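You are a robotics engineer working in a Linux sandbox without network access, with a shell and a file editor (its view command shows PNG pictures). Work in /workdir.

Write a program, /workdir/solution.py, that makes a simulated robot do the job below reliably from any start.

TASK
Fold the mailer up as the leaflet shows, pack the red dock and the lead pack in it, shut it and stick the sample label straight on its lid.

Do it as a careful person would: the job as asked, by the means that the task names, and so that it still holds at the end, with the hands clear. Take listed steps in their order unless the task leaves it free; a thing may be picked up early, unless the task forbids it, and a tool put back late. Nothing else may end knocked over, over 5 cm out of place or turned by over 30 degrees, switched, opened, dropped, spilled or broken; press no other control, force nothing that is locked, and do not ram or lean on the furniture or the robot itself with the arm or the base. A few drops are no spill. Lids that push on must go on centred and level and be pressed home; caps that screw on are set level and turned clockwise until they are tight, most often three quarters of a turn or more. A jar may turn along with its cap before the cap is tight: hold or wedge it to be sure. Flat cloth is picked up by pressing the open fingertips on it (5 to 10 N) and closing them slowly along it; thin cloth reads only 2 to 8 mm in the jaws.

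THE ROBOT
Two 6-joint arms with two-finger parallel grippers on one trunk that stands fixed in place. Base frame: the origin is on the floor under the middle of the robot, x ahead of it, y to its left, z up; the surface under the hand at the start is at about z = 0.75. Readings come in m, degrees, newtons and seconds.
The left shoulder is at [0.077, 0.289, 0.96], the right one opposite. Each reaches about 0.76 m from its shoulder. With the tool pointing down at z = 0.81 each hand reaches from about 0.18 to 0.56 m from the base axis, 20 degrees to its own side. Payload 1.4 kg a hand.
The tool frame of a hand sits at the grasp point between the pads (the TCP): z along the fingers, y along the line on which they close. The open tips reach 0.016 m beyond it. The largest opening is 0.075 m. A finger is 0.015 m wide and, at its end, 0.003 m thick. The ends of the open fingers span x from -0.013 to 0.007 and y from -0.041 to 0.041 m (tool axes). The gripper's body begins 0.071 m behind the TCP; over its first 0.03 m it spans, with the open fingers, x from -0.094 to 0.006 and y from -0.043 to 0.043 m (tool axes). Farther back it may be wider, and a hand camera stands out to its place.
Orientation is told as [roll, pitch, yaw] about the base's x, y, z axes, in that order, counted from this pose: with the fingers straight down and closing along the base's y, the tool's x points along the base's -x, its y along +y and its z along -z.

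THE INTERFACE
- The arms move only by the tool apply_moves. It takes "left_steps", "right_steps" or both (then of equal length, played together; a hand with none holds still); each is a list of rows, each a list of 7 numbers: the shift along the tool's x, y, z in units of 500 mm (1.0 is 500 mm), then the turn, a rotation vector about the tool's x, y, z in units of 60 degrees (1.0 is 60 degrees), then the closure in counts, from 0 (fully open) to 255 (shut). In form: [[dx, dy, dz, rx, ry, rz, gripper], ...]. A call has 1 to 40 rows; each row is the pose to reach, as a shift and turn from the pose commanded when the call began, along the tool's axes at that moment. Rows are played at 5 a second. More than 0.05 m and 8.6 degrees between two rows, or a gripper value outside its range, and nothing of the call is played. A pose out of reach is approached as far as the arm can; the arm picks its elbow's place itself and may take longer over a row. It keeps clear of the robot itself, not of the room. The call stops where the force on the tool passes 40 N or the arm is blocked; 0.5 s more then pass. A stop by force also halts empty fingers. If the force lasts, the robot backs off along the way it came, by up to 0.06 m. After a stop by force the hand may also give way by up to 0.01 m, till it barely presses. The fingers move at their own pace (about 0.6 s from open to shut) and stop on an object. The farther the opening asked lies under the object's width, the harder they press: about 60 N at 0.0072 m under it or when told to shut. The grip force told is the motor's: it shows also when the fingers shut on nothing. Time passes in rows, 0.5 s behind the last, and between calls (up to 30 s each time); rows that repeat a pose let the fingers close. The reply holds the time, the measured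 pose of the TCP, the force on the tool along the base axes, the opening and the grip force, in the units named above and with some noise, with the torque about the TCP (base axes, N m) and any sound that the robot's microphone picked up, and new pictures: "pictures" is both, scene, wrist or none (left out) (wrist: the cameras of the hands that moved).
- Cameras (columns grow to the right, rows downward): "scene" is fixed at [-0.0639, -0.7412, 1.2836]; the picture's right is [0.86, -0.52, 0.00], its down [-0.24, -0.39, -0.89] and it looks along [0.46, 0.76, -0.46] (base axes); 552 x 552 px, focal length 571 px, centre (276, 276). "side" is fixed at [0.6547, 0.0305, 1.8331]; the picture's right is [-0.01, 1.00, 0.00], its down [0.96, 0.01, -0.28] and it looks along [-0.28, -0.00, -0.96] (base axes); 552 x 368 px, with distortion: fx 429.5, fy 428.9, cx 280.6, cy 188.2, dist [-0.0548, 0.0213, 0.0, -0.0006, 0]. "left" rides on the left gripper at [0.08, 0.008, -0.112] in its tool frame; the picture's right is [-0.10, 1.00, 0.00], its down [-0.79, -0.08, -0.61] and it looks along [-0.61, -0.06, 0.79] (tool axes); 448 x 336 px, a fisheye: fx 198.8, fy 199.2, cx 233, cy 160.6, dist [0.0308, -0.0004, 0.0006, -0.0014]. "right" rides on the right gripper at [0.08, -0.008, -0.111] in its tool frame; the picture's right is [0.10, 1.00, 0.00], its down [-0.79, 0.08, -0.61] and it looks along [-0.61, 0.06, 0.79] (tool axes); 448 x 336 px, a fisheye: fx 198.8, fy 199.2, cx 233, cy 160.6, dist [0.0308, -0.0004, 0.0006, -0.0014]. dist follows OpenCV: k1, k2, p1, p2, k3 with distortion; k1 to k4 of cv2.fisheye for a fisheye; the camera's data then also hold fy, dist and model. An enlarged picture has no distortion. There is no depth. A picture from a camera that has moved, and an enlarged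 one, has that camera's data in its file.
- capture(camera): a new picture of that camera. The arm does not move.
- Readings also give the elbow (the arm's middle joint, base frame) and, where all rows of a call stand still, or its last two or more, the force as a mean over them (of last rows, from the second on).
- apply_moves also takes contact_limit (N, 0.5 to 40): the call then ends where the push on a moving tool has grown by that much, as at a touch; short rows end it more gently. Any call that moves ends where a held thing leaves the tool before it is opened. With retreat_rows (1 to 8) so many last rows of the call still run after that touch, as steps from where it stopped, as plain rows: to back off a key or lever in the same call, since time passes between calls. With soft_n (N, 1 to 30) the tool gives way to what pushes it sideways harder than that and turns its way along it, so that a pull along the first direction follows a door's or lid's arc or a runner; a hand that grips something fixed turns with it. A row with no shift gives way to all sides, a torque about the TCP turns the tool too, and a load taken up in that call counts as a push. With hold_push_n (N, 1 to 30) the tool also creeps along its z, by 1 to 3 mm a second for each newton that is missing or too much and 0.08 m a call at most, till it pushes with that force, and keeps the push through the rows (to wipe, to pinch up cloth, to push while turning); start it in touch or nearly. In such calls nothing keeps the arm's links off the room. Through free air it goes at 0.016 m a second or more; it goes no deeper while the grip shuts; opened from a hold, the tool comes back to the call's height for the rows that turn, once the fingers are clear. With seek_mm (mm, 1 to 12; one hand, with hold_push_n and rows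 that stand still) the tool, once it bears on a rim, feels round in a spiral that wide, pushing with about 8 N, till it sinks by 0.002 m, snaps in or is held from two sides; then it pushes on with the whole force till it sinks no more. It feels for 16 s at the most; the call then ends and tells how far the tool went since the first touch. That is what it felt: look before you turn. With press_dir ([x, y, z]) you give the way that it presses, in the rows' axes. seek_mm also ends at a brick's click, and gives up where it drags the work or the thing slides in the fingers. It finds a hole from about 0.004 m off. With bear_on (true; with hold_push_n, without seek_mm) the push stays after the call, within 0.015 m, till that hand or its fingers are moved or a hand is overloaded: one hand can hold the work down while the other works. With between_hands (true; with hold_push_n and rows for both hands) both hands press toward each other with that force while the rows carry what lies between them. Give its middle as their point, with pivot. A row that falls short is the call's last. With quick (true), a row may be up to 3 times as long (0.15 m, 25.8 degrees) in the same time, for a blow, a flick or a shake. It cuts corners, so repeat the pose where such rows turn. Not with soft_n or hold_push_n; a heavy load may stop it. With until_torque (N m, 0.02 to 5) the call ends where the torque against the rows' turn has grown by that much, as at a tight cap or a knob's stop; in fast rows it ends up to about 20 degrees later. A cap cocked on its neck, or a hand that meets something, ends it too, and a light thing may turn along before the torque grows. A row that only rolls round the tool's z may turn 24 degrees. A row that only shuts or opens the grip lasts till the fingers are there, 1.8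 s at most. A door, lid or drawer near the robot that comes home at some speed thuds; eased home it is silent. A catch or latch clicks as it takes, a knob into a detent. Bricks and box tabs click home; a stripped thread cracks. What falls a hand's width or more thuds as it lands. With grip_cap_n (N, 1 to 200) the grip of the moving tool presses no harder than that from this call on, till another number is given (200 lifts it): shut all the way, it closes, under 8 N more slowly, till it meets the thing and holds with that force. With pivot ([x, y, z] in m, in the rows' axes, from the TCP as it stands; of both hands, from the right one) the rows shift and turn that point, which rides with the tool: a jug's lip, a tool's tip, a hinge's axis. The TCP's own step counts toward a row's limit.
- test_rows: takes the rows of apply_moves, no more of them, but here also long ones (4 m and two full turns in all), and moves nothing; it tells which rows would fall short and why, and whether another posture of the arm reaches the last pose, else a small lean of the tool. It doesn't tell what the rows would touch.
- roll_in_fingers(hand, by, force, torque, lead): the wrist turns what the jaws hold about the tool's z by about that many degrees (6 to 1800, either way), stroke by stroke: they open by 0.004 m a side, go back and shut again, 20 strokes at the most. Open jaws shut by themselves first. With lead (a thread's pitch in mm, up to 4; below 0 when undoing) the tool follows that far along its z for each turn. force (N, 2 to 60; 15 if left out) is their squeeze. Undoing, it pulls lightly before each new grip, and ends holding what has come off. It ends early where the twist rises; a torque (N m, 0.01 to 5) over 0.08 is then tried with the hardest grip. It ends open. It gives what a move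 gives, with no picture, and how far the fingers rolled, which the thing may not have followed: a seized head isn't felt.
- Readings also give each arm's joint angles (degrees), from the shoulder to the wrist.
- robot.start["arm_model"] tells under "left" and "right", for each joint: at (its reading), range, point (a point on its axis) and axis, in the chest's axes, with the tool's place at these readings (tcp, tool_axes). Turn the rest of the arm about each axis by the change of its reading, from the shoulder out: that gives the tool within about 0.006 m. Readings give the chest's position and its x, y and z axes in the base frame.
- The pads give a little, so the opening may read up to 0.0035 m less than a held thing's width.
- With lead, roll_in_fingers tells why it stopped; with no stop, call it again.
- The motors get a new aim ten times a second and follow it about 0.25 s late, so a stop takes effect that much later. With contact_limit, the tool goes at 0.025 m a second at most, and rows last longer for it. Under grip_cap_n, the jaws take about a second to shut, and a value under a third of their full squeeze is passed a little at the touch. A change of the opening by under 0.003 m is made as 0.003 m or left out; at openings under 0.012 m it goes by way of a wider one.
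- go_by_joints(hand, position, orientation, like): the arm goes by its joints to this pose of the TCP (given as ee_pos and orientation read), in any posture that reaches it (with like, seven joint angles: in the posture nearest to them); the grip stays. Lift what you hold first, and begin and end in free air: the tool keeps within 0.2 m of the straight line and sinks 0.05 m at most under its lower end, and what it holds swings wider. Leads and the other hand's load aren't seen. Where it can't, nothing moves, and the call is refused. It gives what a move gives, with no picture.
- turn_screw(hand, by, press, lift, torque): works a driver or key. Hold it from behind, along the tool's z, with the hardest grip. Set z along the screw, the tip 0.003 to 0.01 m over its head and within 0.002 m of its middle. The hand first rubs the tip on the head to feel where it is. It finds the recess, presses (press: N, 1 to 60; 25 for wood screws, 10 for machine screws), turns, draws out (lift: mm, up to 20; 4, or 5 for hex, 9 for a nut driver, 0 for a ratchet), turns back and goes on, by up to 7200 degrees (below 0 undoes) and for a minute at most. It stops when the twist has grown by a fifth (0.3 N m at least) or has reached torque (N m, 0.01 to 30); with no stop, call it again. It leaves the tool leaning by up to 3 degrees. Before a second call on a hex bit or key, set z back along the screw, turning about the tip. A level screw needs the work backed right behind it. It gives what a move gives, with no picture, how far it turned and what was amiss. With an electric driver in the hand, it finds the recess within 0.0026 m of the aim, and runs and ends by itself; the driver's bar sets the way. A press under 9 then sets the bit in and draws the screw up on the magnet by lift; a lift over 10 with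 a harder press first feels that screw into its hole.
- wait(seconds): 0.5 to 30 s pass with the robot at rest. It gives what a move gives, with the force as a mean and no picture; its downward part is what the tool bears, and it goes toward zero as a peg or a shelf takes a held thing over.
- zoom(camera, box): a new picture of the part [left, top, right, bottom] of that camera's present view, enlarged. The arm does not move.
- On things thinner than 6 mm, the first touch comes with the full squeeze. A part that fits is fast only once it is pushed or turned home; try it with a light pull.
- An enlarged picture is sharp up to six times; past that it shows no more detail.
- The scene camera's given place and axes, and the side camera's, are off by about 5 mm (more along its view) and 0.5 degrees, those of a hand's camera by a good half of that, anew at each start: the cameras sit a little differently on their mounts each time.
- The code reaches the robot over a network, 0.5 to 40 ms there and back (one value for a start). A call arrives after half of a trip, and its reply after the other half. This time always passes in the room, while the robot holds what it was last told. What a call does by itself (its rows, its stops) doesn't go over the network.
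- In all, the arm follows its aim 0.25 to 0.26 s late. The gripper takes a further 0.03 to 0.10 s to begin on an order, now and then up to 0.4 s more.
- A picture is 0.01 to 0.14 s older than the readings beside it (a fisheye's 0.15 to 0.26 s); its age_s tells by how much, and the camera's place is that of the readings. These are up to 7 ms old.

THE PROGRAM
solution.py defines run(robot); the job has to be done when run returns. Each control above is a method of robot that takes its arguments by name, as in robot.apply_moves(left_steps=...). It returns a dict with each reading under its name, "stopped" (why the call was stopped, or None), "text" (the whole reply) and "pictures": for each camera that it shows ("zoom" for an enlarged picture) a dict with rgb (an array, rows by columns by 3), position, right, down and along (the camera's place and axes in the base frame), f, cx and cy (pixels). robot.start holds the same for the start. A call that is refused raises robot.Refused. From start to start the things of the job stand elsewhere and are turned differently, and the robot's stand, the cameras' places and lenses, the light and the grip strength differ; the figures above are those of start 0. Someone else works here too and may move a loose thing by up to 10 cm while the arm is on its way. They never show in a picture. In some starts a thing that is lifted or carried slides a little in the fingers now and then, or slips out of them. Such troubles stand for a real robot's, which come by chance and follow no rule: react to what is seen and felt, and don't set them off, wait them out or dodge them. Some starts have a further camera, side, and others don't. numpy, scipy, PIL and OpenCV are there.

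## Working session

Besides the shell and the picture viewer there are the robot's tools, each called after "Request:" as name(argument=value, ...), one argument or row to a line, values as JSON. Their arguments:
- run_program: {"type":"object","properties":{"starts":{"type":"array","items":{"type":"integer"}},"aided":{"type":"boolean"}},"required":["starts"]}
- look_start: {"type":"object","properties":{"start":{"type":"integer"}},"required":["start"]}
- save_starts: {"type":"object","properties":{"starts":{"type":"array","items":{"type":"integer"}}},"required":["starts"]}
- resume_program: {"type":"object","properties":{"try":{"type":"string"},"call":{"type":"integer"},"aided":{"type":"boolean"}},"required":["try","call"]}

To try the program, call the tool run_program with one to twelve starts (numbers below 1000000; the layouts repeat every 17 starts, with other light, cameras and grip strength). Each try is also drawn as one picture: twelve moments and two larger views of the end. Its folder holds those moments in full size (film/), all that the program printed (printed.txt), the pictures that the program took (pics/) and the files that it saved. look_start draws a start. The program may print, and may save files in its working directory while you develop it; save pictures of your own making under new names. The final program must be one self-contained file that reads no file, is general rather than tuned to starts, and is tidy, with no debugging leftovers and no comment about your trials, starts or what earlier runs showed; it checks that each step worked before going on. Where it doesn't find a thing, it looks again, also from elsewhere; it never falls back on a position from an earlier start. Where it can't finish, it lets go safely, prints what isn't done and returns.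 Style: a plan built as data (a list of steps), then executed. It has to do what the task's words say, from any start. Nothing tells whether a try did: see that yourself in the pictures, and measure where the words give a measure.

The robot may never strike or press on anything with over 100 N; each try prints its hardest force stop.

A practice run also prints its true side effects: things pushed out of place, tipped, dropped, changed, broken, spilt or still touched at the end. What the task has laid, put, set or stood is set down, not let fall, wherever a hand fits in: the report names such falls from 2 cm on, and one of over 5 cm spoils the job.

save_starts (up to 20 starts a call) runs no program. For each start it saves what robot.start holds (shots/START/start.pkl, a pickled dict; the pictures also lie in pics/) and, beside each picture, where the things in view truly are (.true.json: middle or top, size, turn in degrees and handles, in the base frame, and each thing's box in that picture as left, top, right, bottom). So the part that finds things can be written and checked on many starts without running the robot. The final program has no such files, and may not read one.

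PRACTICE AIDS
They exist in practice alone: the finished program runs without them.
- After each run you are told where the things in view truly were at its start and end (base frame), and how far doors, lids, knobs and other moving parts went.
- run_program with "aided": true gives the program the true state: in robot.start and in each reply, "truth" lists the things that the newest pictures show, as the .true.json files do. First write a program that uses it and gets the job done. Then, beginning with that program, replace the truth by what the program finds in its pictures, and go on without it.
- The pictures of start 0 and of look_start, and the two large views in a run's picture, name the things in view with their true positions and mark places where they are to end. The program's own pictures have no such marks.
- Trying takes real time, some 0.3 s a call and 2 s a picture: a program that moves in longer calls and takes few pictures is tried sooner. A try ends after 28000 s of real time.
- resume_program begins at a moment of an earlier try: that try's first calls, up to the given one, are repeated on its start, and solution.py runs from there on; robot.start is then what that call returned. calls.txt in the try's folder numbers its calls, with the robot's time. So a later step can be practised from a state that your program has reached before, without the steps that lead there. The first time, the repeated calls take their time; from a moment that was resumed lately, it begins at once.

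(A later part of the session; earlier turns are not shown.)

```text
start 66: the program ran to its end; ended at 424 s after 291 calls; force stops 0; side effects: none; picture: runs/083_start66/film.png
truly, at the start (base frame, m): mailer middle [0.344, 0.068, 0.751], turned -74.0 degrees; red dock middle [0.565, -0.26, 0.778], turned 112.0 degrees; mailer inside top [0.347, 0.069, 0.752], turned -74.0 degrees; lead pack middle [0.477, -0.291, 0.764], turned 106.0 degrees; sample label middle [0.384, 0.352, 0.825], turned -101.0 degrees; mailer left outer wall middle [0.312, 0.177, 0.751], turned to -0.0 degrees (shut 90.0, open 0.0); mailer left front ear middle [0.238, 0.143, 0.751], turned to -0.0 degrees (shut 90.0, open 0.0); mailer left wall top middle [0.303, 0.21, 0.751], turned to -0.0 degrees (shut 90.0, open 0.0); mailer left inner wall middle [0.294, 0.242, 0.751], turned to -0.0 degrees (shut 90.0, open 0.0); mailer left back ear middle [0.394, 0.187, 0.751], turned to 0.0 degrees (shut 90.0, open 0.0); mailer front wall middle [0.264, 0.045, 0.751], turned to 0.0 degrees (shut 90.0, open 0.0); mailer back wall middle [0.423, 0.091, 0.751], turned to -0.0 degrees (shut 90.0, open 0.0); mailer left lid wing middle [0.476, 0.206, 0.751], turned to 0.0 degrees (shut 90.0, open 0.0); mailer right front ear middle [0.293, -0.051, 0.751], turned to -0.0 degrees (shut 90.0, open 0.0); label feeder middle [0.426, 0.344, 0.787], turned -101.0 degrees; mailer right outer wall middle [0.375, -0.041, 0.751], turned to -0.0 degrees (shut 90.0, open 0.0)
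truly, at the end (base frame, m): mailer middle [0.345, 0.068, 0.751], turned -73.0 degrees; red dock middle [0.565, -0.26, 0.778], turned 112.0 degrees; mailer inside top [0.349, 0.069, 0.752], turned -73.0 degrees; lead pack middle [0.477, -0.291, 0.764], turned 106.0 degrees; sample label middle [0.384, 0.352, 0.825], turned -101.0 degrees; mailer left inner wall middle [0.293, 0.241, 0.751], turned to 0.0 degrees (shut 90.0, open 0.0); mailer left wall top middle [0.303, 0.209, 0.751], turned to 0.0 degrees (shut 90.0, open 0.0); label feeder middle [0.426, 0.344, 0.787], turned -101.0 degrees; mailer left outer wall middle [0.313, 0.176, 0.751], turned to 0.2 degrees (shut 90.0, open 0.0); mailer left back ear middle [0.394, 0.188, 0.751], turned to 0.2 degrees (shut 90.0, open 0.0); mailer left front ear middle [0.238, 0.142, 0.751], turned to 0.0 degrees (shut 90.0, open 0.0); mailer left lid wing middle [0.476, 0.207, 0.751], turned to 0.0 degrees (shut 90.0, open 0.0); mailer right inner wall middle [0.396, -0.105, 0.751], turned to -0.0 degrees (shut 90.0, open 0.0); mailer back wall middle [0.424, 0.092, 0.751], turned to 0.0 degrees (shut 90.0, open 0.0); sample tray middle [0.523, -0.275, 0.756], turned 109.0 degrees; mailer right wall top middle [0.387, -0.073, 0.751], turned to -0.0 degrees (shut 90.0, open 0.0)
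truly, parts that move: mailer left outer wall turns from 90 (shut) to 0 (open) degrees: -0 at the start, -0 to 0.2 on the way, 0.2 at the end; mailer left front ear turns from 90 (shut) to 0 (open) degrees: -0 at the start, -0 to -0 on the way, 0 at the end; mailer left wall top turns from 90 (shut) to 0 (open) degrees: -0 at the start, -0 to -0 on the way, 0 at the end; mailer left inner wall turns from 90 (shut) to 0 (open) degrees: -0 at the start, -0 to -0 on the way, 0 at the end; mailer left back ear turns from 90 (shut) to 0 (open) degrees: 0 at the start, 0 to 0.2 on the way, 0.2 at the end; mailer front wall turns from 90 (shut) to 0 (open) degrees: 0 at the start, 0 to 0.6 on the way, 0 at the end; mailer back wall turns from 90 (shut) to 0 (open) degrees: -0 at the start, -0 to -0 on the way, 0 at the end; mailer left lid wing turns from 90 (shut) to 0 (open) degrees: 0 at the start, 0 to 0 on the way, 0 at the end
While trying to raise the front wall: the right hand lost its way.
While trying to raise the front wall: the right hand lost its way.
While trying to raise the front wall: the right hand lost its way.
While trying to raise the front wall: the right hand lost its way.
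While trying to raise the front wall: the right hand lost its way.
While trying to raise the front wall: the right hand lost its way.
While trying to raise the front wall: the right hand lost its way.
While trying to raise the front wall: the right hand lost its way.
While trying to raise the front wall: the right hand lost its way.
While trying to raise the front wall: the right hand lost its way.
While trying to raise the front wall: the right hand lost its way.
While trying to raise the front wall: the right hand lost its way.
While trying to raise the front wall: the right hand lost its way.
While trying to raise the front wall: the right hand lost its way.
Stopped: no try to raise the front wall worked. Not done: raise the front wall, set the front wall upright, lift a wing, raise the back wall, fold in the left back ear, fold in the right back ear, fold in the left front ear, fold in the right front ear, kink the left flap, straighten the front wall, straighten the back wall, roll in the left wall, kink the right flap, straighten the front wall, straighten the back wall, roll in the right wall, bend the tuck, bend the left wing, crease the left wing, bend the right wing, crease the right wing, place the mailer for packing, pack the pack, pack the dock, place the mailer for the label, stand the lid up, shut the lid, stick the label on, press the label down.

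start 68: the program ran to its end; ended at 1246 s after 713 calls; force stops 0; side effects: none; picture: runs/083_start68/film.png
truly, at the start (base frame, m): mailer middle [0.377, 0.041, 0.751], turned -106.0 degrees; red dock middle [0.244, -0.265, 0.778], turned -106.0 degrees; mailer inside top [0.381, 0.04, 0.752], turned -106.0 degrees; lead pack middle [0.332, -0.296, 0.764], turned -112.0 degrees; sample label middle [0.466, 0.32, 0.825], turned -70.0 degrees; mailer right inner wall middle [0.327, -0.133, 0.751], turned to -0.0 degrees (shut 90.0, open 0.0); mailer right wall top middle [0.336, -0.1, 0.751], turned to -0.0 degrees (shut 90.0, open 0.0); mailer right outer wall middle [0.346, -0.067, 0.751], turned to -0.0 degrees (shut 90.0, open 0.0); mailer right front ear middle [0.271, -0.033, 0.751], turned to -0.0 degrees (shut 90.0, open 0.0); sample tray middle [0.286, -0.28, 0.756], turned -109.0 degrees; mailer right back ear middle [0.427, -0.078, 0.751], turned to 0.0 degrees (shut 90.0, open 0.0); mailer front wall middle [0.297, 0.064, 0.751], turned to 0.0 degrees (shut 90.0, open 0.0); mailer left front ear middle [0.326, 0.161, 0.751], turned to -0.0 degrees (shut 90.0, open 0.0); mailer left outer wall middle [0.407, 0.15, 0.751], turned to -0.0 degrees (shut 90.0, open 0.0); mailer right lid wing middle [0.51, -0.096, 0.751], turned to 0.0 degrees (shut 90.0, open 0.0); mailer back wall middle [0.457, 0.019, 0.751], turned to -0.0 degrees (shut 90.0, open 0.0)
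truly, at the end (base frame, m): mailer middle [0.39, -0.006, 0.751], turned -103.0 degrees; red dock middle [0.405, 0.017, 0.776], turned -103.0 degrees; mailer inside top [0.394, -0.007, 0.752], turned -103.0 degrees; lead pack middle [0.391, -0.032, 0.762], turned -105.0 degrees; sample label middle [0.388, -0.029, 0.815], turned -103.0 degrees; sample tray middle [0.286, -0.28, 0.756], turned -109.0 degrees; mailer left wall top middle [0.408, 0.071, 0.815], turned to 95.0 degrees (shut 90.0, open 0.0); mailer left front ear middle [0.38, 0.077, 0.782], turned to 89.5 degrees (shut 90.0, open 0.0); mailer right wall top middle [0.372, -0.083, 0.815], turned to 91.2 degrees (shut 90.0, open 0.0); label feeder middle [0.506, 0.335, 0.787], turned -70.0 degrees; mailer left outer wall middle [0.408, 0.073, 0.783], turned to 89.6 degrees (shut 90.0, open 0.0); mailer left inner wall middle [0.407, 0.068, 0.783], turned to 84.3 degrees (shut 90.0, open 0.0); mailer left lid wing middle [0.406, 0.061, 0.789], turned to 98.5 degrees (shut 90.0, open 0.0); mailer right outer wall middle [0.371, -0.085, 0.783], turned to 89.6 degrees (shut 90.0, open 0.0); mailer right front ear middle [0.344, -0.076, 0.782], turned to 89.5 degrees (shut 90.0, open 0.0); mailer right inner wall middle [0.372, -0.08, 0.784], turned to 88.1 degrees (shut 90.0, open 0.0)
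truly, parts that move: mailer right inner wall turns from 90 (shut) to 0 (open) degrees: -0 at the start, -0 to 139 on the way, 88.1 at the end; mailer right wall top turns from 90 (shut) to 0 (open) degrees: -0 at the start, -0 to 91.7 on the way, 91.2 at the end; mailer right outer wall turns from 90 (shut) to 0 (open) degrees: -0 at the start, -0 to 90.4 on the way, 89.6 at the end; mailer right front ear turns from 90 (shut) to 0 (open) degrees: -0 at the start, -17.3 to 153.7 on the way, 89.5 at the end; mailer right back ear turns from 90 (shut) to 0 (open) degrees: 0 at the start, -22 to 156.4 on the way, 89.5 at the end; mailer front wall turns from 90 (shut) to 0 (open) degrees: 0 at the start, 0 to 145.6 on the way, 89.4 at the end; mailer left front ear turns from 90 (shut) to 0 (open) degrees: -0 at the start, -17.3 to 146.6 on the way, 89.5 at the end; mailer left outer wall turns from 90 (shut) to 0 (open) degrees: -0 at the start, -0 to 90.6 on the way, 89.6 at the end
While trying to raise the front wall: the left hand lost its way.

start 69: the program ran to its end; ended at 1276 s after 720 calls; force stops 0; side effects: none; picture: runs/083_start69/film.png
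truly, at the start (base frame, m): mailer middle [0.475, 0.033, 0.751], turned -146.0 degrees; red dock middle [0.434, -0.323, 0.778], turned 87.0 degrees; mailer inside top [0.477, 0.03, 0.752], turned -146.0 degrees; lead pack middle [0.342, -0.313, 0.764], turned 81.0 degrees; sample label middle [0.56, 0.38, 0.825], turned -138.0 degrees; mailer right front ear middle [0.346, 0.045, 0.751], turned to -0.0 degrees (shut 90.0, open 0.0); mailer front wall middle [0.429, 0.102, 0.751], turned to 0.0 degrees (shut 90.0, open 0.0); mailer right outer wall middle [0.381, -0.03, 0.751], turned to -0.0 degrees (shut 90.0, open 0.0); mailer right wall top middle [0.352, -0.049, 0.751], turned to -0.0 degrees (shut 90.0, open 0.0); mailer right inner wall middle [0.324, -0.067, 0.751], turned to -0.0 degrees (shut 90.0, open 0.0); mailer left front ear middle [0.513, 0.157, 0.751], turned to -0.0 degrees (shut 90.0, open 0.0); mailer right back ear middle [0.436, -0.09, 0.751], turned to 0.0 degrees (shut 90.0, open 0.0); mailer back wall middle [0.521, -0.036, 0.751], turned to -0.0 degrees (shut 90.0, open 0.0); mailer left outer wall middle [0.568, 0.096, 0.751], turned to -0.0 degrees (shut 90.0, open 0.0); sample tray middle [0.39, -0.318, 0.756], turned 84.0 degrees; mailer left wall top middle [0.597, 0.115, 0.751], turned to -0.0 degrees (shut 90.0, open 0.0)
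truly, at the end (base frame, m): mailer middle [0.439, 0.043, 0.751], turned -119.0 degrees; red dock middle [0.451, 0.063, 0.776], turned 60.0 degrees; mailer inside top [0.442, 0.041, 0.752], turned -119.0 degrees; lead pack middle [0.429, 0.019, 0.762], turned 59.0 degrees; sample label middle [0.434, 0.02, 0.815], turned -118.0 degrees; sample tray middle [0.39, -0.318, 0.756], turned 84.0 degrees; mailer left front ear middle [0.452, 0.125, 0.782], turned to 89.5 degrees (shut 90.0, open 0.0); mailer left wall top middle [0.477, 0.111, 0.815], turned to 95.0 degrees (shut 90.0, open 0.0); mailer front wall middle [0.394, 0.068, 0.783], turned to 89.4 degrees (shut 90.0, open 0.0); mailer right wall top middle [0.4, -0.026, 0.815], turned to 91.1 degrees (shut 90.0, open 0.0); mailer tuck flap middle [0.396, 0.067, 0.782], turned to 88.5 degrees (shut 90.0, open 0.0); mailer left lid wing middle [0.473, 0.103, 0.789], turned to 97.3 degrees (shut 90.0, open 0.0); mailer left outer wall middle [0.478, 0.113, 0.783], turned to 89.6 degrees (shut 90.0, open 0.0); mailer left inner wall middle [0.476, 0.109, 0.783], turned to 84.4 degrees (shut 90.0, open 0.0); mailer right outer wall middle [0.399, -0.028, 0.783], turned to 89.6 degrees (shut 90.0, open 0.0); mailer right back ear middle [0.425, -0.04, 0.781], turned to 89.5 degrees (shut 90.0, open 0.0)
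truly, parts that move: mailer right front ear turns from 90 (shut) to 0 (open) degrees: -0 at the start, -18.9 to 150.4 on the way, 89.5 at the end; mailer front wall turns from 90 (shut) to 0 (open) degrees: 0 at the start, 0 to 146.2 on the way, 89.4 at the end; mailer right outer wall turns from 90 (shut) to 0 (open) degrees: -0 at the start, -0 to 90.4 on the way, 89.6 at the end; mailer right wall top turns from 90 (shut) to 0 (open) degrees: -0 at the start, -0 to 91.5 on the way, 91.1 at the end; mailer right inner wall turns from 90 (shut) to 0 (open) degrees: -0 at the start, -0 to 139.6 on the way, 88.3 at the end; mailer left front ear turns from 90 (shut) to 0 (open) degrees: -0 at the start, -18.9 to 145.1 on the way, 89.5 at the end; mailer right back ear turns from 90 (shut) to 0 (open) degrees: 0 at the start, -27.7 to 148.4 on the way, 89.5 at the end; mailer back wall turns from 90 (shut) to 0 (open) degrees: -0 at the start, -0.1 to 150 on the way, 91 at the end
While trying to raise the front wall: the left hand lost its way.
While trying to raise the front wall: the left hand lost its way.
While trying to pack the dock: the dock is not where it was.

start 71: the program ran to its end; ended at 1298 s after 723 calls; force stops 0; side effects: none; picture: runs/083_start71/film.png
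truly, at the start (base frame, m): mailer middle [0.385, 0.051, 0.751], turned -93.0 degrees; red dock middle [0.487, -0.235, 0.778], turned 164.0 degrees; mailer inside top [0.389, 0.05, 0.752], turned -93.0 degrees; lead pack middle [0.457, -0.323, 0.764], turned 158.0 degrees; sample label middle [0.351, 0.412, 0.825], turned -112.0 degrees; mailer right front ear middle [0.298, -0.046, 0.751], turned to -0.0 degrees (shut 90.0, open 0.0); label feeder middle [0.391, 0.396, 0.787], turned -112.0 degrees; mailer right wall top middle [0.377, -0.097, 0.751], turned to -0.0 degrees (shut 90.0, open 0.0); mailer right inner wall middle [0.375, -0.13, 0.751], turned to -0.0 degrees (shut 90.0, open 0.0); mailer right outer wall middle [0.379, -0.062, 0.751], turned to -0.0 degrees (shut 90.0, open 0.0); mailer front wall middle [0.303, 0.055, 0.751], turned to 0.0 degrees (shut 90.0, open 0.0); mailer right back ear middle [0.461, -0.055, 0.751], turned to 0.0 degrees (shut 90.0, open 0.0); mailer back wall middle [0.468, 0.046, 0.751], turned to -0.0 degrees (shut 90.0, open 0.0); mailer left front ear middle [0.31, 0.156, 0.751], turned to -0.0 degrees (shut 90.0, open 0.0); mailer left inner wall middle [0.395, 0.231, 0.751], turned to -0.0 degrees (shut 90.0, open 0.0); sample tray middle [0.473, -0.277, 0.756], turned 161.0 degrees
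truly, at the end (base frame, m): mailer middle [0.394, 0.027, 0.751], turned -112.0 degrees; red dock middle [0.414, 0.05, 0.776], turned 68.0 degrees; mailer inside top [0.398, 0.025, 0.752], turned -112.0 degrees; lead pack middle [0.395, 0.006, 0.762], turned 69.0 degrees; sample label middle [0.394, 0.018, 0.814], turned -111.0 degrees; label feeder middle [0.391, 0.396, 0.787], turned -112.0 degrees; mailer left wall top middle [0.424, 0.1, 0.815], turned to 94.9 degrees (shut 90.0, open 0.0); mailer left front ear middle [0.398, 0.111, 0.782], turned to 89.5 degrees (shut 90.0, open 0.0); sample tray middle [0.473, -0.277, 0.756], turned 161.0 degrees; mailer right wall top middle [0.365, -0.046, 0.815], turned to 91.0 degrees (shut 90.0, open 0.0); mailer left outer wall middle [0.425, 0.102, 0.783], turned to 89.6 degrees (shut 90.0, open 0.0); mailer left lid wing middle [0.422, 0.092, 0.789], turned to 94.0 degrees (shut 90.0, open 0.0); mailer left inner wall middle [0.423, 0.097, 0.783], turned to 84.5 degrees (shut 90.0, open 0.0); mailer right outer wall middle [0.364, -0.048, 0.783], turned to 89.6 degrees (shut 90.0, open 0.0); mailer right lid wing middle [0.367, -0.04, 0.789], turned to 90.4 degrees (shut 90.0, open 0.0); mailer right inner wall middle [0.366, -0.043, 0.784], turned to 88.3 degrees (shut 90.0, open 0.0)
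truly, parts that move: mailer right front ear turns from 90 (shut) to 0 (open) degrees: -0 at the start, -19.5 to 150.4 on the way, 89.5 at the end; mailer right wall top turns from 90 (shut) to 0 (open) degrees: -0 at the start, -0 to 91.3 on the way, 91 at the end; mailer right inner wall turns from 90 (shut) to 0 (open) degrees: -0 at the start, -0 to 138.8 on the way, 88.3 at the end; mailer right outer wall turns from 90 (shut) to 0 (open) degrees: -0 at the start, -0 to 90.4 on the way, 89.6 at the end; mailer front wall turns from 90 (shut) to 0 (open) degrees: 0 at the start, 0 to 146.4 on the way, 89.4 at the end; mailer right back ear turns from 90 (shut) to 0 (open) degrees: 0 at the start, -24.5 to 153.3 on the way, 89.5 at the end; mailer back wall turns from 90 (shut) to 0 (open) degrees: -0 at the start, -0 to 148.1 on the way, 91 at the end; mailer left front ear turns from 90 (shut) to 0 (open) degrees: -0 at the start, -19.5 to 149.1 on the way, 89.5 at the end

start 73: the program ran to its end; ended at 1336 s after 765 calls; force stops 0; side effects: none; picture: runs/083_start73/film.png
truly, at the start (base frame, m): mailer middle [0.398, 0.147, 0.751], turned -76.0 degrees; red dock middle [0.532, -0.17, 0.779], turned -2.0 degrees; mailer inside top [0.402, 0.148, 0.752], turned -76.0 degrees; lead pack middle [0.539, -0.077, 0.765], turned -8.0 degrees; sample label middle [0.276, 0.476, 0.825], turned -60.0 degrees; mailer left front ear middle [0.296, 0.225, 0.751], turned to -0.0 degrees (shut 90.0, open 0.0); mailer left outer wall middle [0.372, 0.256, 0.751], turned to -0.0 degrees (shut 90.0, open 0.0); mailer left wall top middle [0.364, 0.29, 0.751], turned to -0.0 degrees (shut 90.0, open 0.0); mailer left inner wall middle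 [0.356, 0.322, 0.751], turned to -0.0 degrees (shut 90.0, open 0.0); mailer front wall middle [0.318, 0.127, 0.751], turned to -0.0 degrees (shut 90.0, open 0.0); mailer left back ear middle [0.454, 0.264, 0.751], turned to -0.0 degrees (shut 90.0, open 0.0); mailer back wall middle [0.479, 0.166, 0.751], turned to 0.0 degrees (shut 90.0, open 0.0); mailer right front ear middle [0.343, 0.03, 0.751], turned to -0.0 degrees (shut 90.0, open 0.0); mailer right outer wall middle [0.425, 0.037, 0.751], turned to 0.1 degrees (shut 90.0, open 0.0); mailer left lid wing middle [0.536, 0.279, 0.751], turned to 0.0 degrees (shut 90.0, open 0.0); label feeder middle [0.313, 0.498, 0.787], turned -60.0 degrees
truly, at the end (base frame, m): mailer middle [0.402, 0.068, 0.751], turned -82.0 degrees; red dock middle [0.405, 0.093, 0.776], turned 99.0 degrees; mailer inside top [0.406, 0.068, 0.752], turned -82.0 degrees; lead pack middle [0.413, 0.044, 0.762], turned -82.0 degrees; sample label middle [0.401, 0.05, 0.814], turned -81.0 degrees; mailer left wall top middle [0.39, 0.146, 0.815], turned to 95.0 degrees (shut 90.0, open 0.0); mailer left front ear middle [0.362, 0.141, 0.782], turned to 89.5 degrees (shut 90.0, open 0.0); mailer left outer wall middle [0.39, 0.148, 0.783], turned to 89.6 degrees (shut 90.0, open 0.0); mailer left inner wall middle [0.391, 0.143, 0.783], turned to 84.3 degrees (shut 90.0, open 0.0); mailer left lid wing middle [0.392, 0.136, 0.789], turned to 98.9 degrees (shut 90.0, open 0.0); label feeder middle [0.313, 0.498, 0.787], turned -60.0 degrees; mailer lid middle [0.402, 0.068, 0.813], turned to 91.2 degrees (shut 90.0, open 0.0); mailer front wall middle [0.351, 0.06, 0.783], turned to 89.4 degrees (shut 90.0, open 0.0); mailer tuck flap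 middle [0.353, 0.061, 0.782], turned to 88.4 degrees (shut 90.0, open 0.0); mailer back wall middle [0.452, 0.075, 0.783], turned to 91.0 degrees (shut 90.0, open 0.0); mailer right wall top middle [0.413, -0.01, 0.815], turned to 90.6 degrees (shut 90.0, open 0.0)
truly, parts that move: mailer left front ear turns from 90 (shut) to 0 (open) degrees: -0 at the start, -23.6 to 148.6 on the way, 89.5 at the end; mailer left outer wall turns from 90 (shut) to 0 (open) degrees: -0 at the start, -0 to 90.4 on the way, 89.6 at the end; mailer left wall top turns from 90 (shut) to 0 (open) degrees: -0 at the start, -1.6 to 96.3 on the way, 95 at the end; mailer left inner wall turns from 90 (shut) to 0 (open) degrees: -0 at the start, -0 to 130.4 on the way, 84.3 at the end; mailer front wall turns from 90 (shut) to 0 (open) degrees: -0 at the start, -0 to 147.8 on the way, 89.4 at the end; mailer left back ear turns from 90 (shut) to 0 (open) degrees: -0 at the start, -27.7 to 147.4 on the way, 89.5 at the end; mailer back wall turns from 90 (shut) to 0 (open) degrees: 0 at the start, 0 to 150 on the way, 91 at the end; mailer right front ear turns from 90 (shut) to 0 (open) degrees: -0 at the start, -23.6 to 151.8 on the way, 89.5 at the end
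While trying to kink the left flap: the left hand lost its way.
While trying to stick the label on: a move fell short: out of reach.

start 74: the program ran to its end; ended at 844 s after 511 calls; force stops 1, the hardest at 44 N; side effects: none; picture: runs/083_start74/film.png
truly, at the start (base frame, m): mailer middle [0.363, 0.039, 0.751], turned -59.0 degrees; red dock middle [0.366, -0.193, 0.778], turned -153.0 degrees; mailer inside top [0.366, 0.041, 0.752], turned -59.0 degrees; lead pack middle [0.404, -0.278, 0.764], turned -159.0 degrees; sample label middle [0.334, 0.44, 0.825], turned -112.0 degrees; mailer left outer wall middle [0.304, 0.136, 0.751], turned to -0.0 degrees (shut 90.0, open 0.0); mailer left wall top middle [0.287, 0.166, 0.751], turned to -0.0 degrees (shut 90.0, open 0.0); mailer left inner wall middle [0.27, 0.195, 0.751], turned to -0.0 degrees (shut 90.0, open 0.0); mailer left back ear middle [0.38, 0.168, 0.751], turned to 0.0 degrees (shut 90.0, open 0.0); mailer left front ear middle [0.241, 0.084, 0.751], turned to -0.0 degrees (shut 90.0, open 0.0); mailer back wall middle [0.434, 0.082, 0.751], turned to -0.0 degrees (shut 90.0, open 0.0); mailer front wall middle [0.292, -0.003, 0.751], turned to 0.0 degrees (shut 90.0, open 0.0); mailer left lid wing middle [0.455, 0.207, 0.751], turned to 0.0 degrees (shut 90.0, open 0.0); mailer right front ear middle [0.345, -0.089, 0.751], turned to -0.0 degrees (shut 90.0, open 0.0); mailer lid middle [0.504, 0.124, 0.751], turned to -0.0 degrees (shut 90.0, open 0.0); sample tray middle [0.384, -0.235, 0.756], turned -156.0 degrees
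truly, at the end (base frame, m): mailer middle [0.449, 0.028, 0.751], turned -77.0 degrees; red dock middle [0.366, -0.193, 0.778], turned -153.0 degrees; mailer inside top [0.453, 0.029, 0.752], turned -77.0 degrees; lead pack middle [0.404, -0.278, 0.764], turned -159.0 degrees; sample label middle [0.334, 0.44, 0.825], turned -112.0 degrees; sample tray middle [0.384, -0.235, 0.756], turned -156.0 degrees; label feeder middle [0.374, 0.424, 0.787], turned -112.0 degrees; mailer left wall top middle [0.432, 0.105, 0.816], turned to 76.3 degrees (shut 90.0, open 0.0); mailer left outer wall middle [0.431, 0.107, 0.783], turned to 89.7 degrees (shut 90.0, open 0.0); mailer left inner wall middle [0.432, 0.102, 0.785], turned to 102.9 degrees (shut 90.0, open 0.0); mailer left lid wing middle [0.526, 0.139, 0.849], turned to 36.4 degrees (shut 90.0, open 0.0); mailer left back ear middle [0.464, 0.112, 0.784], turned to 89.4 degrees (shut 90.0, open 0.0); mailer right inner wall middle [0.489, -0.149, 0.752], turned to 0.0 degrees (shut 90.0, open 0.0); mailer right front ear middle [0.438, -0.055, 0.781], turned to 89.0 degrees (shut 90.0, open 0.0); mailer front wall middle [0.399, 0.017, 0.783], turned to 89.5 degrees (shut 90.0, open 0.0); mailer right wall top middle [0.481, -0.116, 0.752], turned to 0.0 degrees (shut 90.0, open 0.0)
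truly, parts that move: mailer left outer wall turns from 90 (shut) to 0 (open) degrees: -0 at the start, -0 to 91.8 on the way, 89.7 at the end; mailer left wall top turns from 90 (shut) to 0 (open) degrees: -0 at the start, -0 to 84 on the way, 76.3 at the end; mailer left inner wall turns from 90 (shut) to 0 (open) degrees: -0 at the start, -0 to 130 on the way, 102.9 at the end; mailer left back ear turns from 90 (shut) to 0 (open) degrees: 0 at the start, -34.8 to 149.3 on the way, 89.4 at the end; mailer left front ear turns from 90 (shut) to 0 (open) degrees: -0 at the start, -21 to 147.8 on the way, 89.5 at the end; mailer back wall turns from 90 (shut) to 0 (open) degrees: -0 at the start, -0 to 151.9 on the way, 82.2 at the end; mailer front wall turns from 90 (shut) to 0 (open) degrees: 0 at the start, 0 to 146.9 on the way, 89.5 at the end; mailer left lid wing turns from 90 (shut) to 0 (open) degrees: 0 at the start, 0 to 73.2 on the way, 36.4 at the end
While trying to raise the front wall: the right hand lost its way.
While trying to raise the front wall: the right hand lost its way.
While trying to raise the front wall: the right hand lost its way.
While trying to fold in the right front ear: a move fell short: stopped in row 1 (right hand): the force on the tool passed its limit at 44 N (the readings are from after the stop); the commanded pose is now the measured one.
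While trying to fold in the left front ear: there is no room for both hands.
While trying to fold in the left back ear: there is no room for both hands.
While trying to fold in the left back ear: there is no room for both hands.
While trying to fold in the left back ear: there is no room for both hands.
While trying to fold in the left back ear: there is no room for both hands.
While trying to fold in the left back ear: there is no room for both hands.
While trying to fold in the left back ear: there is no room for both hands.
Stopped: no try to fold in the left back ear worked. Not done: fold in the left back ear, fold in the right back ear, fold in the left front ear, fold in the right front ear, kink the left flap, straighten the front wall, straighten the back wall, roll in the left wall, kink the right flap, straighten the front wall, straighten the back wall, roll in the right wall, bend the tuck, bend the left wing, crease the left wing, bend the right wing, crease the right wing, place the mailer for packing, pack the pack, pack the dock, place the mailer for the label, stand the lid up, shut the lid, stick the label on, press the label down.
```

```bash
cd /workdir && ls && wc -l src/*.py && cat sum.sh mk.sh dr.sh && ls -d */083* 2>/dev/null | head -20
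```

```text
__pycache__
dr.sh
dry.py
ed.py
exp
film.py
last.sh
mk.sh
mont.py
old
pics
rolls.py
runs
shots
solution.py
src
start0
sum.sh
v
   133 src/a_geom.py
   107 src/b_kin.py
    78 src/c_cam.py
   136 src/d_blank.py
    90 src/e_room.py
   284 src/f_rig.py
   108 src/g_acalib.py
   301 src/g_track.py
   210 src/g_zsurvey.py
   182 src/h_stroke.py
   475 src/i_fold.py
   102 src/j_lid.py
   133 src/k_pack.py
   187 src/l_label.py
   131 src/p_plan.py
  2657 total
#!/bin/bash
# sum.sh RUNPREFIX [n] : short form of the logs
for d in /workdir/runs/$1*; do echo "--- ${d##*/}"; grep -v '^    \|^   plan\|^   near\|^   place\|^  File\|^  key\|^why\|stops so far\|^fixed' $d/log.txt | python3 -c "
import sys,re
s='';old={}
for l in sys.stdin:
    l=l.rstrip()
    if l.startswith('##'): s=l[3:].replace('the ','');continue
    if l.startswith('=='):
        out=[]
        for w in l.split()[1:]:
            m=re.match(r'(\w+)=(-?\d+)(\(.*\))?',w)
            if m:
                v=int(m[2])
                if abs(v-old.get(m[1],0))<3 and (not m[3] or '?' in m[3]): continue
                old[m[1]]=v
            out.append(w)
        print(s,*out)
    elif l: print(l)
" | tail -${2:-40} | cut -c1-170; done
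#!/bin/bash
# ./mk.sh exp/x.py [RUN@call] : library + dev helpers + experiment
cd /workdir; cat src/[a-x]_*.py exp/dev.py $1 > solution.py; echo "RESUME='$2'" >> solution.py; python3 -m py_compile solution.py
#!/bin/bash
# dr.sh exp ck : build and dry-run
./mk.sh $1 $2; rm -f /tmp/dry/log.txt; python3 dry.py $2; grep -v '^     \|offset' /tmp/dry/log.txt | tail -${3:-12} | cut -c1-150
runs/083_start58
runs/083_start59
runs/083_start60
runs/083_start61
runs/083_start62
runs/083_start64
runs/083_start66
runs/083_start68
runs/083_start69
runs/083_start71
runs/083_start73
runs/083_start74
```

```bash
cd /workdir && cat src/p_plan.py && cat exp/dev.py && cat exp/k1.py
```

```text
# ---------------------------------------------------------------- the plan
# A step is tried till what its check has seen shows it done. Within a stage, a step that has come undone is done again.
Step = namedtuple('Step', 'stage name act arguments done tries check', defaults=[look])


def bent(*names, by):
    return lambda room: max(room.folds[name] for name in names) > by


def ears_begun(room, end):
    return max(room.folds[end + ' ear ' + side] for side in SIDE) > 25


def front_stands(room):
    return room.folds['front'] > (68 if room.folds['back'] > 20 else 78) or ears_begun(room, 'front')


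def back_stands(room):
    return room.folds['back'] > 66 or ears_begun(room, 'back')


def folded_in(end, side):
    return lambda room: room.folds['%s ear %s' % (end, side)] > (76 if room.folds['outer ' + side] < 20 else 60)


def kinked(side):
    return lambda room: room.folds['top ' + side] + room.folds['inner ' + side] > 14


def upright(end):
    return lambda room: room.folds[end] > 83 or room.tried['straighten the %s wall' % end] > 0 or room.clicked


def locked(side):
    return lambda room: side in room.clicked


def placed(purpose):
    return lambda room: purpose.__name__ in room.placed or room.carried >= 3


def packed(name):
    return lambda room: name in room.packed


PLAN = [
    Step('setup', 'find the blank', calibrate, (), lambda room: room.M is not None, 3, survey),
    Step('walls', 'raise the front wall', raise_front, (), bent('front', by=35), 14),
    Step('walls', 'set the front wall upright', overfold_front, (), front_stands, 6),
    Step('walls', 'lift a wing', lift_wing, (), bent('wing left', 'wing right', 'back', by=26), 14),
    Step('walls', 'raise the back wall', raise_back, (), back_stands, 7),
    *[Step('walls', 'fold in the %s %s ear' % (side, end), fold_ear, (end, side), folded_in(end, side), 7) for end in ('back', 'front') for side in SIDE],
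    *[step for side in SIDE for step in (
        Step('walls', 'kink the %s flap' % side, kink_side, (side,), kinked(side), 10),
        *[Step('walls', 'straighten the %s wall' % end, right_wall, (end,), upright(end), 3) for end in ('front', 'back')],
        Step('walls', 'roll in the %s wall' % side, roll_side, (side,), locked(side), 4))],
    Step('flaps', 'bend the tuck', bend_tuck, (), bent('tuck', by=62), 4),
    *[step for side in SIDE for step in (
        Step('flaps', 'bend the %s wing' % side, bend_wing, (side,), bent('wing ' + side, by=30), 4),
        Step('flaps', 'crease the %s wing' % side, crease_wing, (side,), bent('wing ' + side, by=84), 4))],
    Step('placing', 'place the mailer for packing', place_mailer, (to_pack,), placed(to_pack), 3),
    *[Step('packing', 'pack the ' + name, pack, (name,), packed(name), 6, look_inside) for name in LOADS],
    Step('placing anew', 'place the mailer for the label', place_mailer, (to_finish,), placed(to_finish), 3),
    Step('lid', 'stand the lid up', stand_lid, (), bent('lid', by=-8), 3),
    Step('lid', 'shut the lid', shut_lid, (), bent('lid', by=84), 3, look_at_lid),
    Step('label', 'stick the label on', stick_label, (), lambda room: room.label is not None, 4, look_at_label),
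    Step('label', 'press the label down', press_label, (), lambda room: room.pressed and room.folds['lid'] > 86, 3, look_at_label),
]


def let_go(rig):
    """Draws both hands back from whatever they work on."""
    for arm in rig.arms.values():
        if arm.at_work:
            with contextlib.suppress(Trouble):
                draw_back(rig, arm)


def attempt(rig, step):
    """One try at a step, and its check. Moving the mailer to make room for it does not count as a try."""
    room, carried = rig.room, rig.room.carried
    if room.tried[step.name] >= step.tries:
        raise Trouble('no try to %s worked' % step.name)
    STEP[0] = step.name; log('##', step.name)  # DEV
    try:
        step.act(rig, *step.arguments)
    except Trouble as trouble:
        print('While trying to %s: %s.' % (step.name, trouble))
        log('TROUBLE', trouble)  # DEV
        let_go(rig)
    room.tried[step.name] += room.carried <= carried
    step.check(rig)
    if room.carried > carried and len(room.clicked) < 2:
        survey(rig)


def execute(rig, plan):
    """Works through the plan stage by stage, and tells what is left undone."""
    for stage in dict.fromkeys(step.stage for step in plan):
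        rig.room.carried = 0
        while step := next((step for step in plan if step.stage == stage and not step.done(rig.room)), None):
            try:
                attempt(rig, step)
            except Trouble as trouble:
                log('GIVEN UP', trouble)  # DEV
                return print('Stopped: %s. Not done: %s.' % (trouble, ', '.join(later.name for later in plan[plan.index(step):])))


def clear_hands(rig):
    """Puts down what a hand still holds, and takes both hands away."""
    let_go(rig)
    for arm in rig.arms.values():
        with contextlib.suppress(Trouble):
            if carrier(rig, 'label') is arm:
                return_label(rig, arm)
            elif arm.load:
                set_down(rig, putting_aside(arm, rig.room).choose(rig.room))
    for arm in rig.arms.values():
        with contextlib.suppress(Trouble):
            rig.travel(arm, home_pose(arm))
            rig.flush()


def run(robot):
    rig = Rig(robot)
    try:
        execute(rig, PLAN)
    finally:
        clear_hands(rig)
import pickle, os
np.set_printoptions(precision=3, suppress=True, linewidth=170)
def save(name,img): cv2.imwrite(name+'.png',np.ascontiguousarray(img[...,::-1]))
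def fzoom(rig,cn,p,rad,name=None):
    V=rig.fixed[cn]
    u,v=V.project(p);k=V.f[0]*rad/np.linalg.norm(p-V.T[:3,3]);a=V.size[0]/V.size[1]
    r=rig.call('zoom',camera=cn,box=[int(max(0,u-k*a)),int(max(0,v-k)),int(min(V.size[0],u+k*a)),int(min(V.size[1],v+k))])
    if name: save(name,r['pictures']['zoom']['rgb'])
    return r
SHORT={'front wall':'front','back wall':'back','lid':'lid','tuck flap':'tuck'}
for _s in SIDE:
    SHORT.update({_s+' front ear':'front ear '+_s,_s+' back ear':'back ear '+_s,_s+' lid wing':'wing '+_s,_s+' outer wall':'outer '+_s,_s+' wall top':'top '+_s,_s+' inner wall':'inner '+_s})
def tfolds(r):
    return {SHORT.get(t['name'][7:],t['name']):t['now'] for t in r.get('truth',[]) if 'now' in t and t['name'].startswith('mailer')}
def tM(r):
    for t in r.get('truth',[]):
        if t['name']=='mailer': return t['centre'],t['yaw']+90,t['tilt']
def abbr(k): return ''.join(w[0] for w in k.split()).upper() if ' ' in k else k
def tstr(r): return ' '.join('%s=%.0f'%(abbr(k),v) for k,v in sorted(tfolds(r).items()) if abs(v)>0.7)+' M=%s'%(tM(r),)
SEEN={};LASTM=[None];FRESH=[{}]
class Counted:
    def __init__(s,robot,n=0): s.robot=robot;s.n=n;s.last='';s.start=robot.start;s.Refused=robot.Refused
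    def __getattr__(s,k):
        f=getattr(s.robot,k)
        def g(**kw):
            s.n+=1;s.last=k;r=f(**kw);SEEN.update(tfolds(r));FRESH[0]={**({} if k=='apply_moves' else FRESH[0]),**tfolds(r)};LASTM[0]=true_M(r) if true_M(r) is not None else LASTM[0]
            return r
        return g
def state_of(rig,extra={}):
    rest={k:v for k,v in rig.__dict__.items() if k not in('robot','reply','arms','left','right','room','fixed')}
    fixed={k:{n:x for n,x in v.__dict__.items() if n not in('rgb','smooth')} for k,v in getattr(rig,'fixed',{}).items()}
    return pickle.dumps((rig.robot.n,{h:a.__dict__ for h,a in rig.arms.items()},fixed,extra,rig.room.__dict__,rest))
AUTO={};_call=Rig.call
def _logged(rig,name,**kw):
    r=_call(rig,name,**kw)
    if 'left_ee_pos' in r: AUTO[rig.robot.n]=state_of(rig)
    return r
Rig.call=_logged
def checkpoint(rig,name,**extra):
    rig.flush()
    if rig.robot.last not in('apply_moves','wait'): rig.wait(0.5)
    open('ck_%s.pkl'%name,'wb').write(state_of(rig,extra))
    log('CK',name,'call',rig.robot.n)
def load_state(path):
    if '@' in path: d,n=path.split('@');return pickle.loads(pickle.load(open('/workdir/runs/%s/auto.pkl'%d,'rb'))[int(n)])
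    return pickle.load(open('/workdir/runs/'+path,'rb'))
def restore(robot,path):
    if ',' in path: path=min(path.split(','),key=lambda p:sum(norm(a['told'][:3,3]-robot.start[h+'_ee_pos']) for h,a in load_state(p)[1].items()))
    n,arms,fixed,extra,room,rest=load_state(path)
    rig=Rig(Counted(robot,n));rig.room.__dict__.update(room);rig.__dict__.update(rest)
    rig.room.packed=set(rig.room.packed);rig.room.placed=rig.room.placed if isinstance(rig.room.placed,set) else set()
    for h in arms: rig.arms[h].__dict__.update(arms[h])
    rig.fixed={}
    for k,d in fixed.items(): v=View.__new__(View);v.__dict__=d;rig.fixed[k]=v
    return rig,extra
def true_M(r):
    T={t['name']:t for t in r.get('truth',[])}
    if 'mailer' not in T: return None
    c=T['mailer']['centre'];yaws=[T['mailer']['yaw']+90]
    for n,o in(('front wall',90),('back wall',-90),('left outer wall',0),('right outer wall',180)):
        if 'mailer '+n in T: a=T['mailer '+n]['axis'];yaws.append(yaws[0]+wrap(np.degrees(np.arctan2(a[1],a[0]))-o-yaws[0]))
    return flat_pose(c[0],c[1],np.mean(yaws))
def true_look(rig,expect={}):
    """aided stand-in for the cameras"""
    rig.flush();r=rig.reply if SEEN else rig.call('capture',camera='scene')
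    if not r.get('truth'): rig.room.folds.update(expect);return
    f=SEEN;M=LASTM[0]
    rig.room.folds.update({**{k:0 for k in PANELS if k!="floor"},**rig.room.folds,**f})
    if M is not None:
        if not hasattr(rig,'tfix'): rig.tfix=inv(M)@rig.room.M;rig.tworld=rig.room.M@inv(M)
        rig.room.M=rig.tworld@M
    log('== @%d t%.0f'%(rig.robot.n,rig.reply['t']),' '.join('%s=%.0f'%(abbr(k),v) for k,v in sorted(rig.room.folds.items()) if abs(v)>1.5),'M',(rig.room.M[:2,3]*1e3).round(),round(float(yaw_of(rig.room.M)),1))
def hand_pose(p,fingers,camera):
    z=unit(fingers);x=unit(np.asarray(camera,float)-z*(z@np.asarray(camera,float)))
    return pose(np.array([x,np.cross(z,x),z]).T,mm(*p))
def at(T,p): return pose(T[:3,:3],mm(*p))
def rel(M,a): return ((inv(M)@a.pose)[:3,3]*1e3).round(1)
WATCH=[]
def layout(i):
    import json,glob
    return {t['name']:t for f in glob.glob('/workdir/shots/%d/pics/*.true.json'%i) for t in json.load(open(f))['things']}
def true_things(rig):
    if "feeder" in rig.room.things: return
    """dev: obstacles of a start from the saved truth"""
    L=[layout(i) for i in range(17)]
    T=min(L,key=lambda T:norm(rig.room.M[:2,3]-T['mailer']['centre'][:2])+0.002*abs(yaw_of(rig.room.M)-T['mailer']['yaw']-90) if 'mailer' in T else 9)
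    for n,m in(('red dock','dock'),('lead pack','pack'),('sample tray','tray'),('sample label','label')):
        if n in T: t=T[n];rig.room.things[m]=block(getattr(rig,'tworld',np.eye(4))@flat_pose(*t['centre'][:2],t['yaw']),*t['size'][:2],0,t['foot_top_z'][1]-TABLE_Z)
    t=T['sample label'];y=wrap(t['yaw']+90-yaw_of(rig.room.M),180)+yaw_of(rig.room.M)
    rig.room.things['feeder']=block(getattr(rig,'tworld',np.eye(4))@flat_pose(*t['centre'][:2],y)@shift(mm(40,0,0)),0.115,0.105,0,0.075)
def home(rig):
    for a in rig.arms.values():
        if gap(a.goal,home_pose(a))[0]>0.01: rig.travel(a,home_pose(a))
def ang(rig,*names): f=SEEN;return '/'.join('%.0f'%f.get(n,-99) for n in names)
def why(st,room,others=None):
    """dev: tightness per key and kind"""
    arm=st.arm;log('why',arm.hand,st.x.round(1))
    for n,(k,T,push) in enumerate(zip(st.keys,st.poses(st.x[None]),st.pushes)):
        q=ik(arm.hand,T);b=arm_balls(arm.hand,q,k['opening']);led=q-arm.offset+give(arm.hand,q,push)
        tc=st.touching if st.meets<=n<len(st.keys)-1 else ();c=room.crowding(b,k['folds'],tc,st.reach)[0];w=''
        if c>0.4:
            bb=np.repeat(b,len(RADII),0);bb[~np.eye(len(RADII),dtype=bool)]=[0.4,0,2];cc=room.crowding(bb,k['folds'],tc,st.reach);j=cc.argmax();w='ball%d@%s'%(j,(apply(inv(room.M),b[0,j])*1e3).round())
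        s=max(strain(q-arm.offset)[0],strain(led)[0]);o=others.crowding(b)[0] if others else 0
        if max(c,s,o)>0.4: log('  key',n,'room %.1f %s strain %.1f %s other %.1f'%(c,w,s,np.degrees(q[0]).round() if s>0.4 else '',o))
def log(*a):
    with open('log.txt','a') as f: print(*a,file=f)
def _one_thread():
    import ctypes
    cv2.setNumThreads(1)
        for f in('scipy_openblas_set_num_threads64_','scipy_openblas_set_num_threads','openblas_set_num_threads64_','openblas_set_num_threads'):
            if hasattr(ctypes.CDLL(l),f): getattr(ctypes.CDLL(l),f)(1)
_one_thread()
def run(robot):
    import traceback
    try: main(robot)
    except Exception: log(''.join(l for l in traceback.format_exc().splitlines(True) if not l.strip().startswith(('~','^')))[-500:])
    pickle.dump(AUTO,open('auto.pkl','wb'))
STEP=['']
def dump(rig,name,clues,**more):
    pickle.dump(dict(views=[dict(c.view.__dict__,smooth=None) for c in clues],balls=np.concatenate([arm_balls(a.hand,ik(a.hand,a.pose),a.width) for a in rig.arms.values()]),room=rig.room.__dict__,seen=dict(SEEN),fresh=set(FRESH[0]),trueM=LASTM[0],step=STEP[0],**more),open('%s_%03d.pkl'%(name,rig.robot.n),'wb'))
def report(rig,sure=0,n=0):
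    rig.wait(0.5);F=rig.room.folds;assert rig.reply['t']<TMAX[0]
    log('== @%d t%.0f q%.2f/%d'%(rig.robot.n,rig.reply['t'],sure,n),' '.join('%s=%.0f'%(abbr(k),v)+('(%.0f%s)'%(SEEN[k],'' if k in FRESH[0] else '?') if abs(SEEN.get(k,v)-v)>2.5 else '') for k,v in sorted(F.items()) if abs(v)>1.5 or abs(SEEN.get(k,0))>2.5),'M',*(rig.room.M[:2,3]*1e3).round().astype(int),round(float(yaw_of(rig.room.M))))
FILM=[];FILMED=[''];TMAX=[1e9]
def snap(rig,name=None):
    for cam in FILM*any(w in STEP[0] for w in FILMED):
        if cam in rig.fixed: fzoom(rig,cam,apply(rig.room.M,mm(40,0,70)),0.16,'f%03d_%s'%(rig.robot.n,cam))
        elif cam in SIDE: save('f%03d_%s'%(rig.robot.n,cam),rig.call('capture',camera=cam)['pictures'][cam]['rgb'])
def main(robot):
    rig=restore(robot,RESUME)[0] if RESUME else Rig(Counted(robot))
    WATCH[:]=['front','back'];TMAX[0]=1600;FILM[:]=['scene'];FILMED[:]=['stick']
    execute(rig,PLAN)
    clear_hands(rig);rig.wait(5);log('END',tstr(rig.reply),[(t['name'],t['centre'],t['yaw']) for t in rig.reply.get('truth',[]) if 'label' in t['name']])
```

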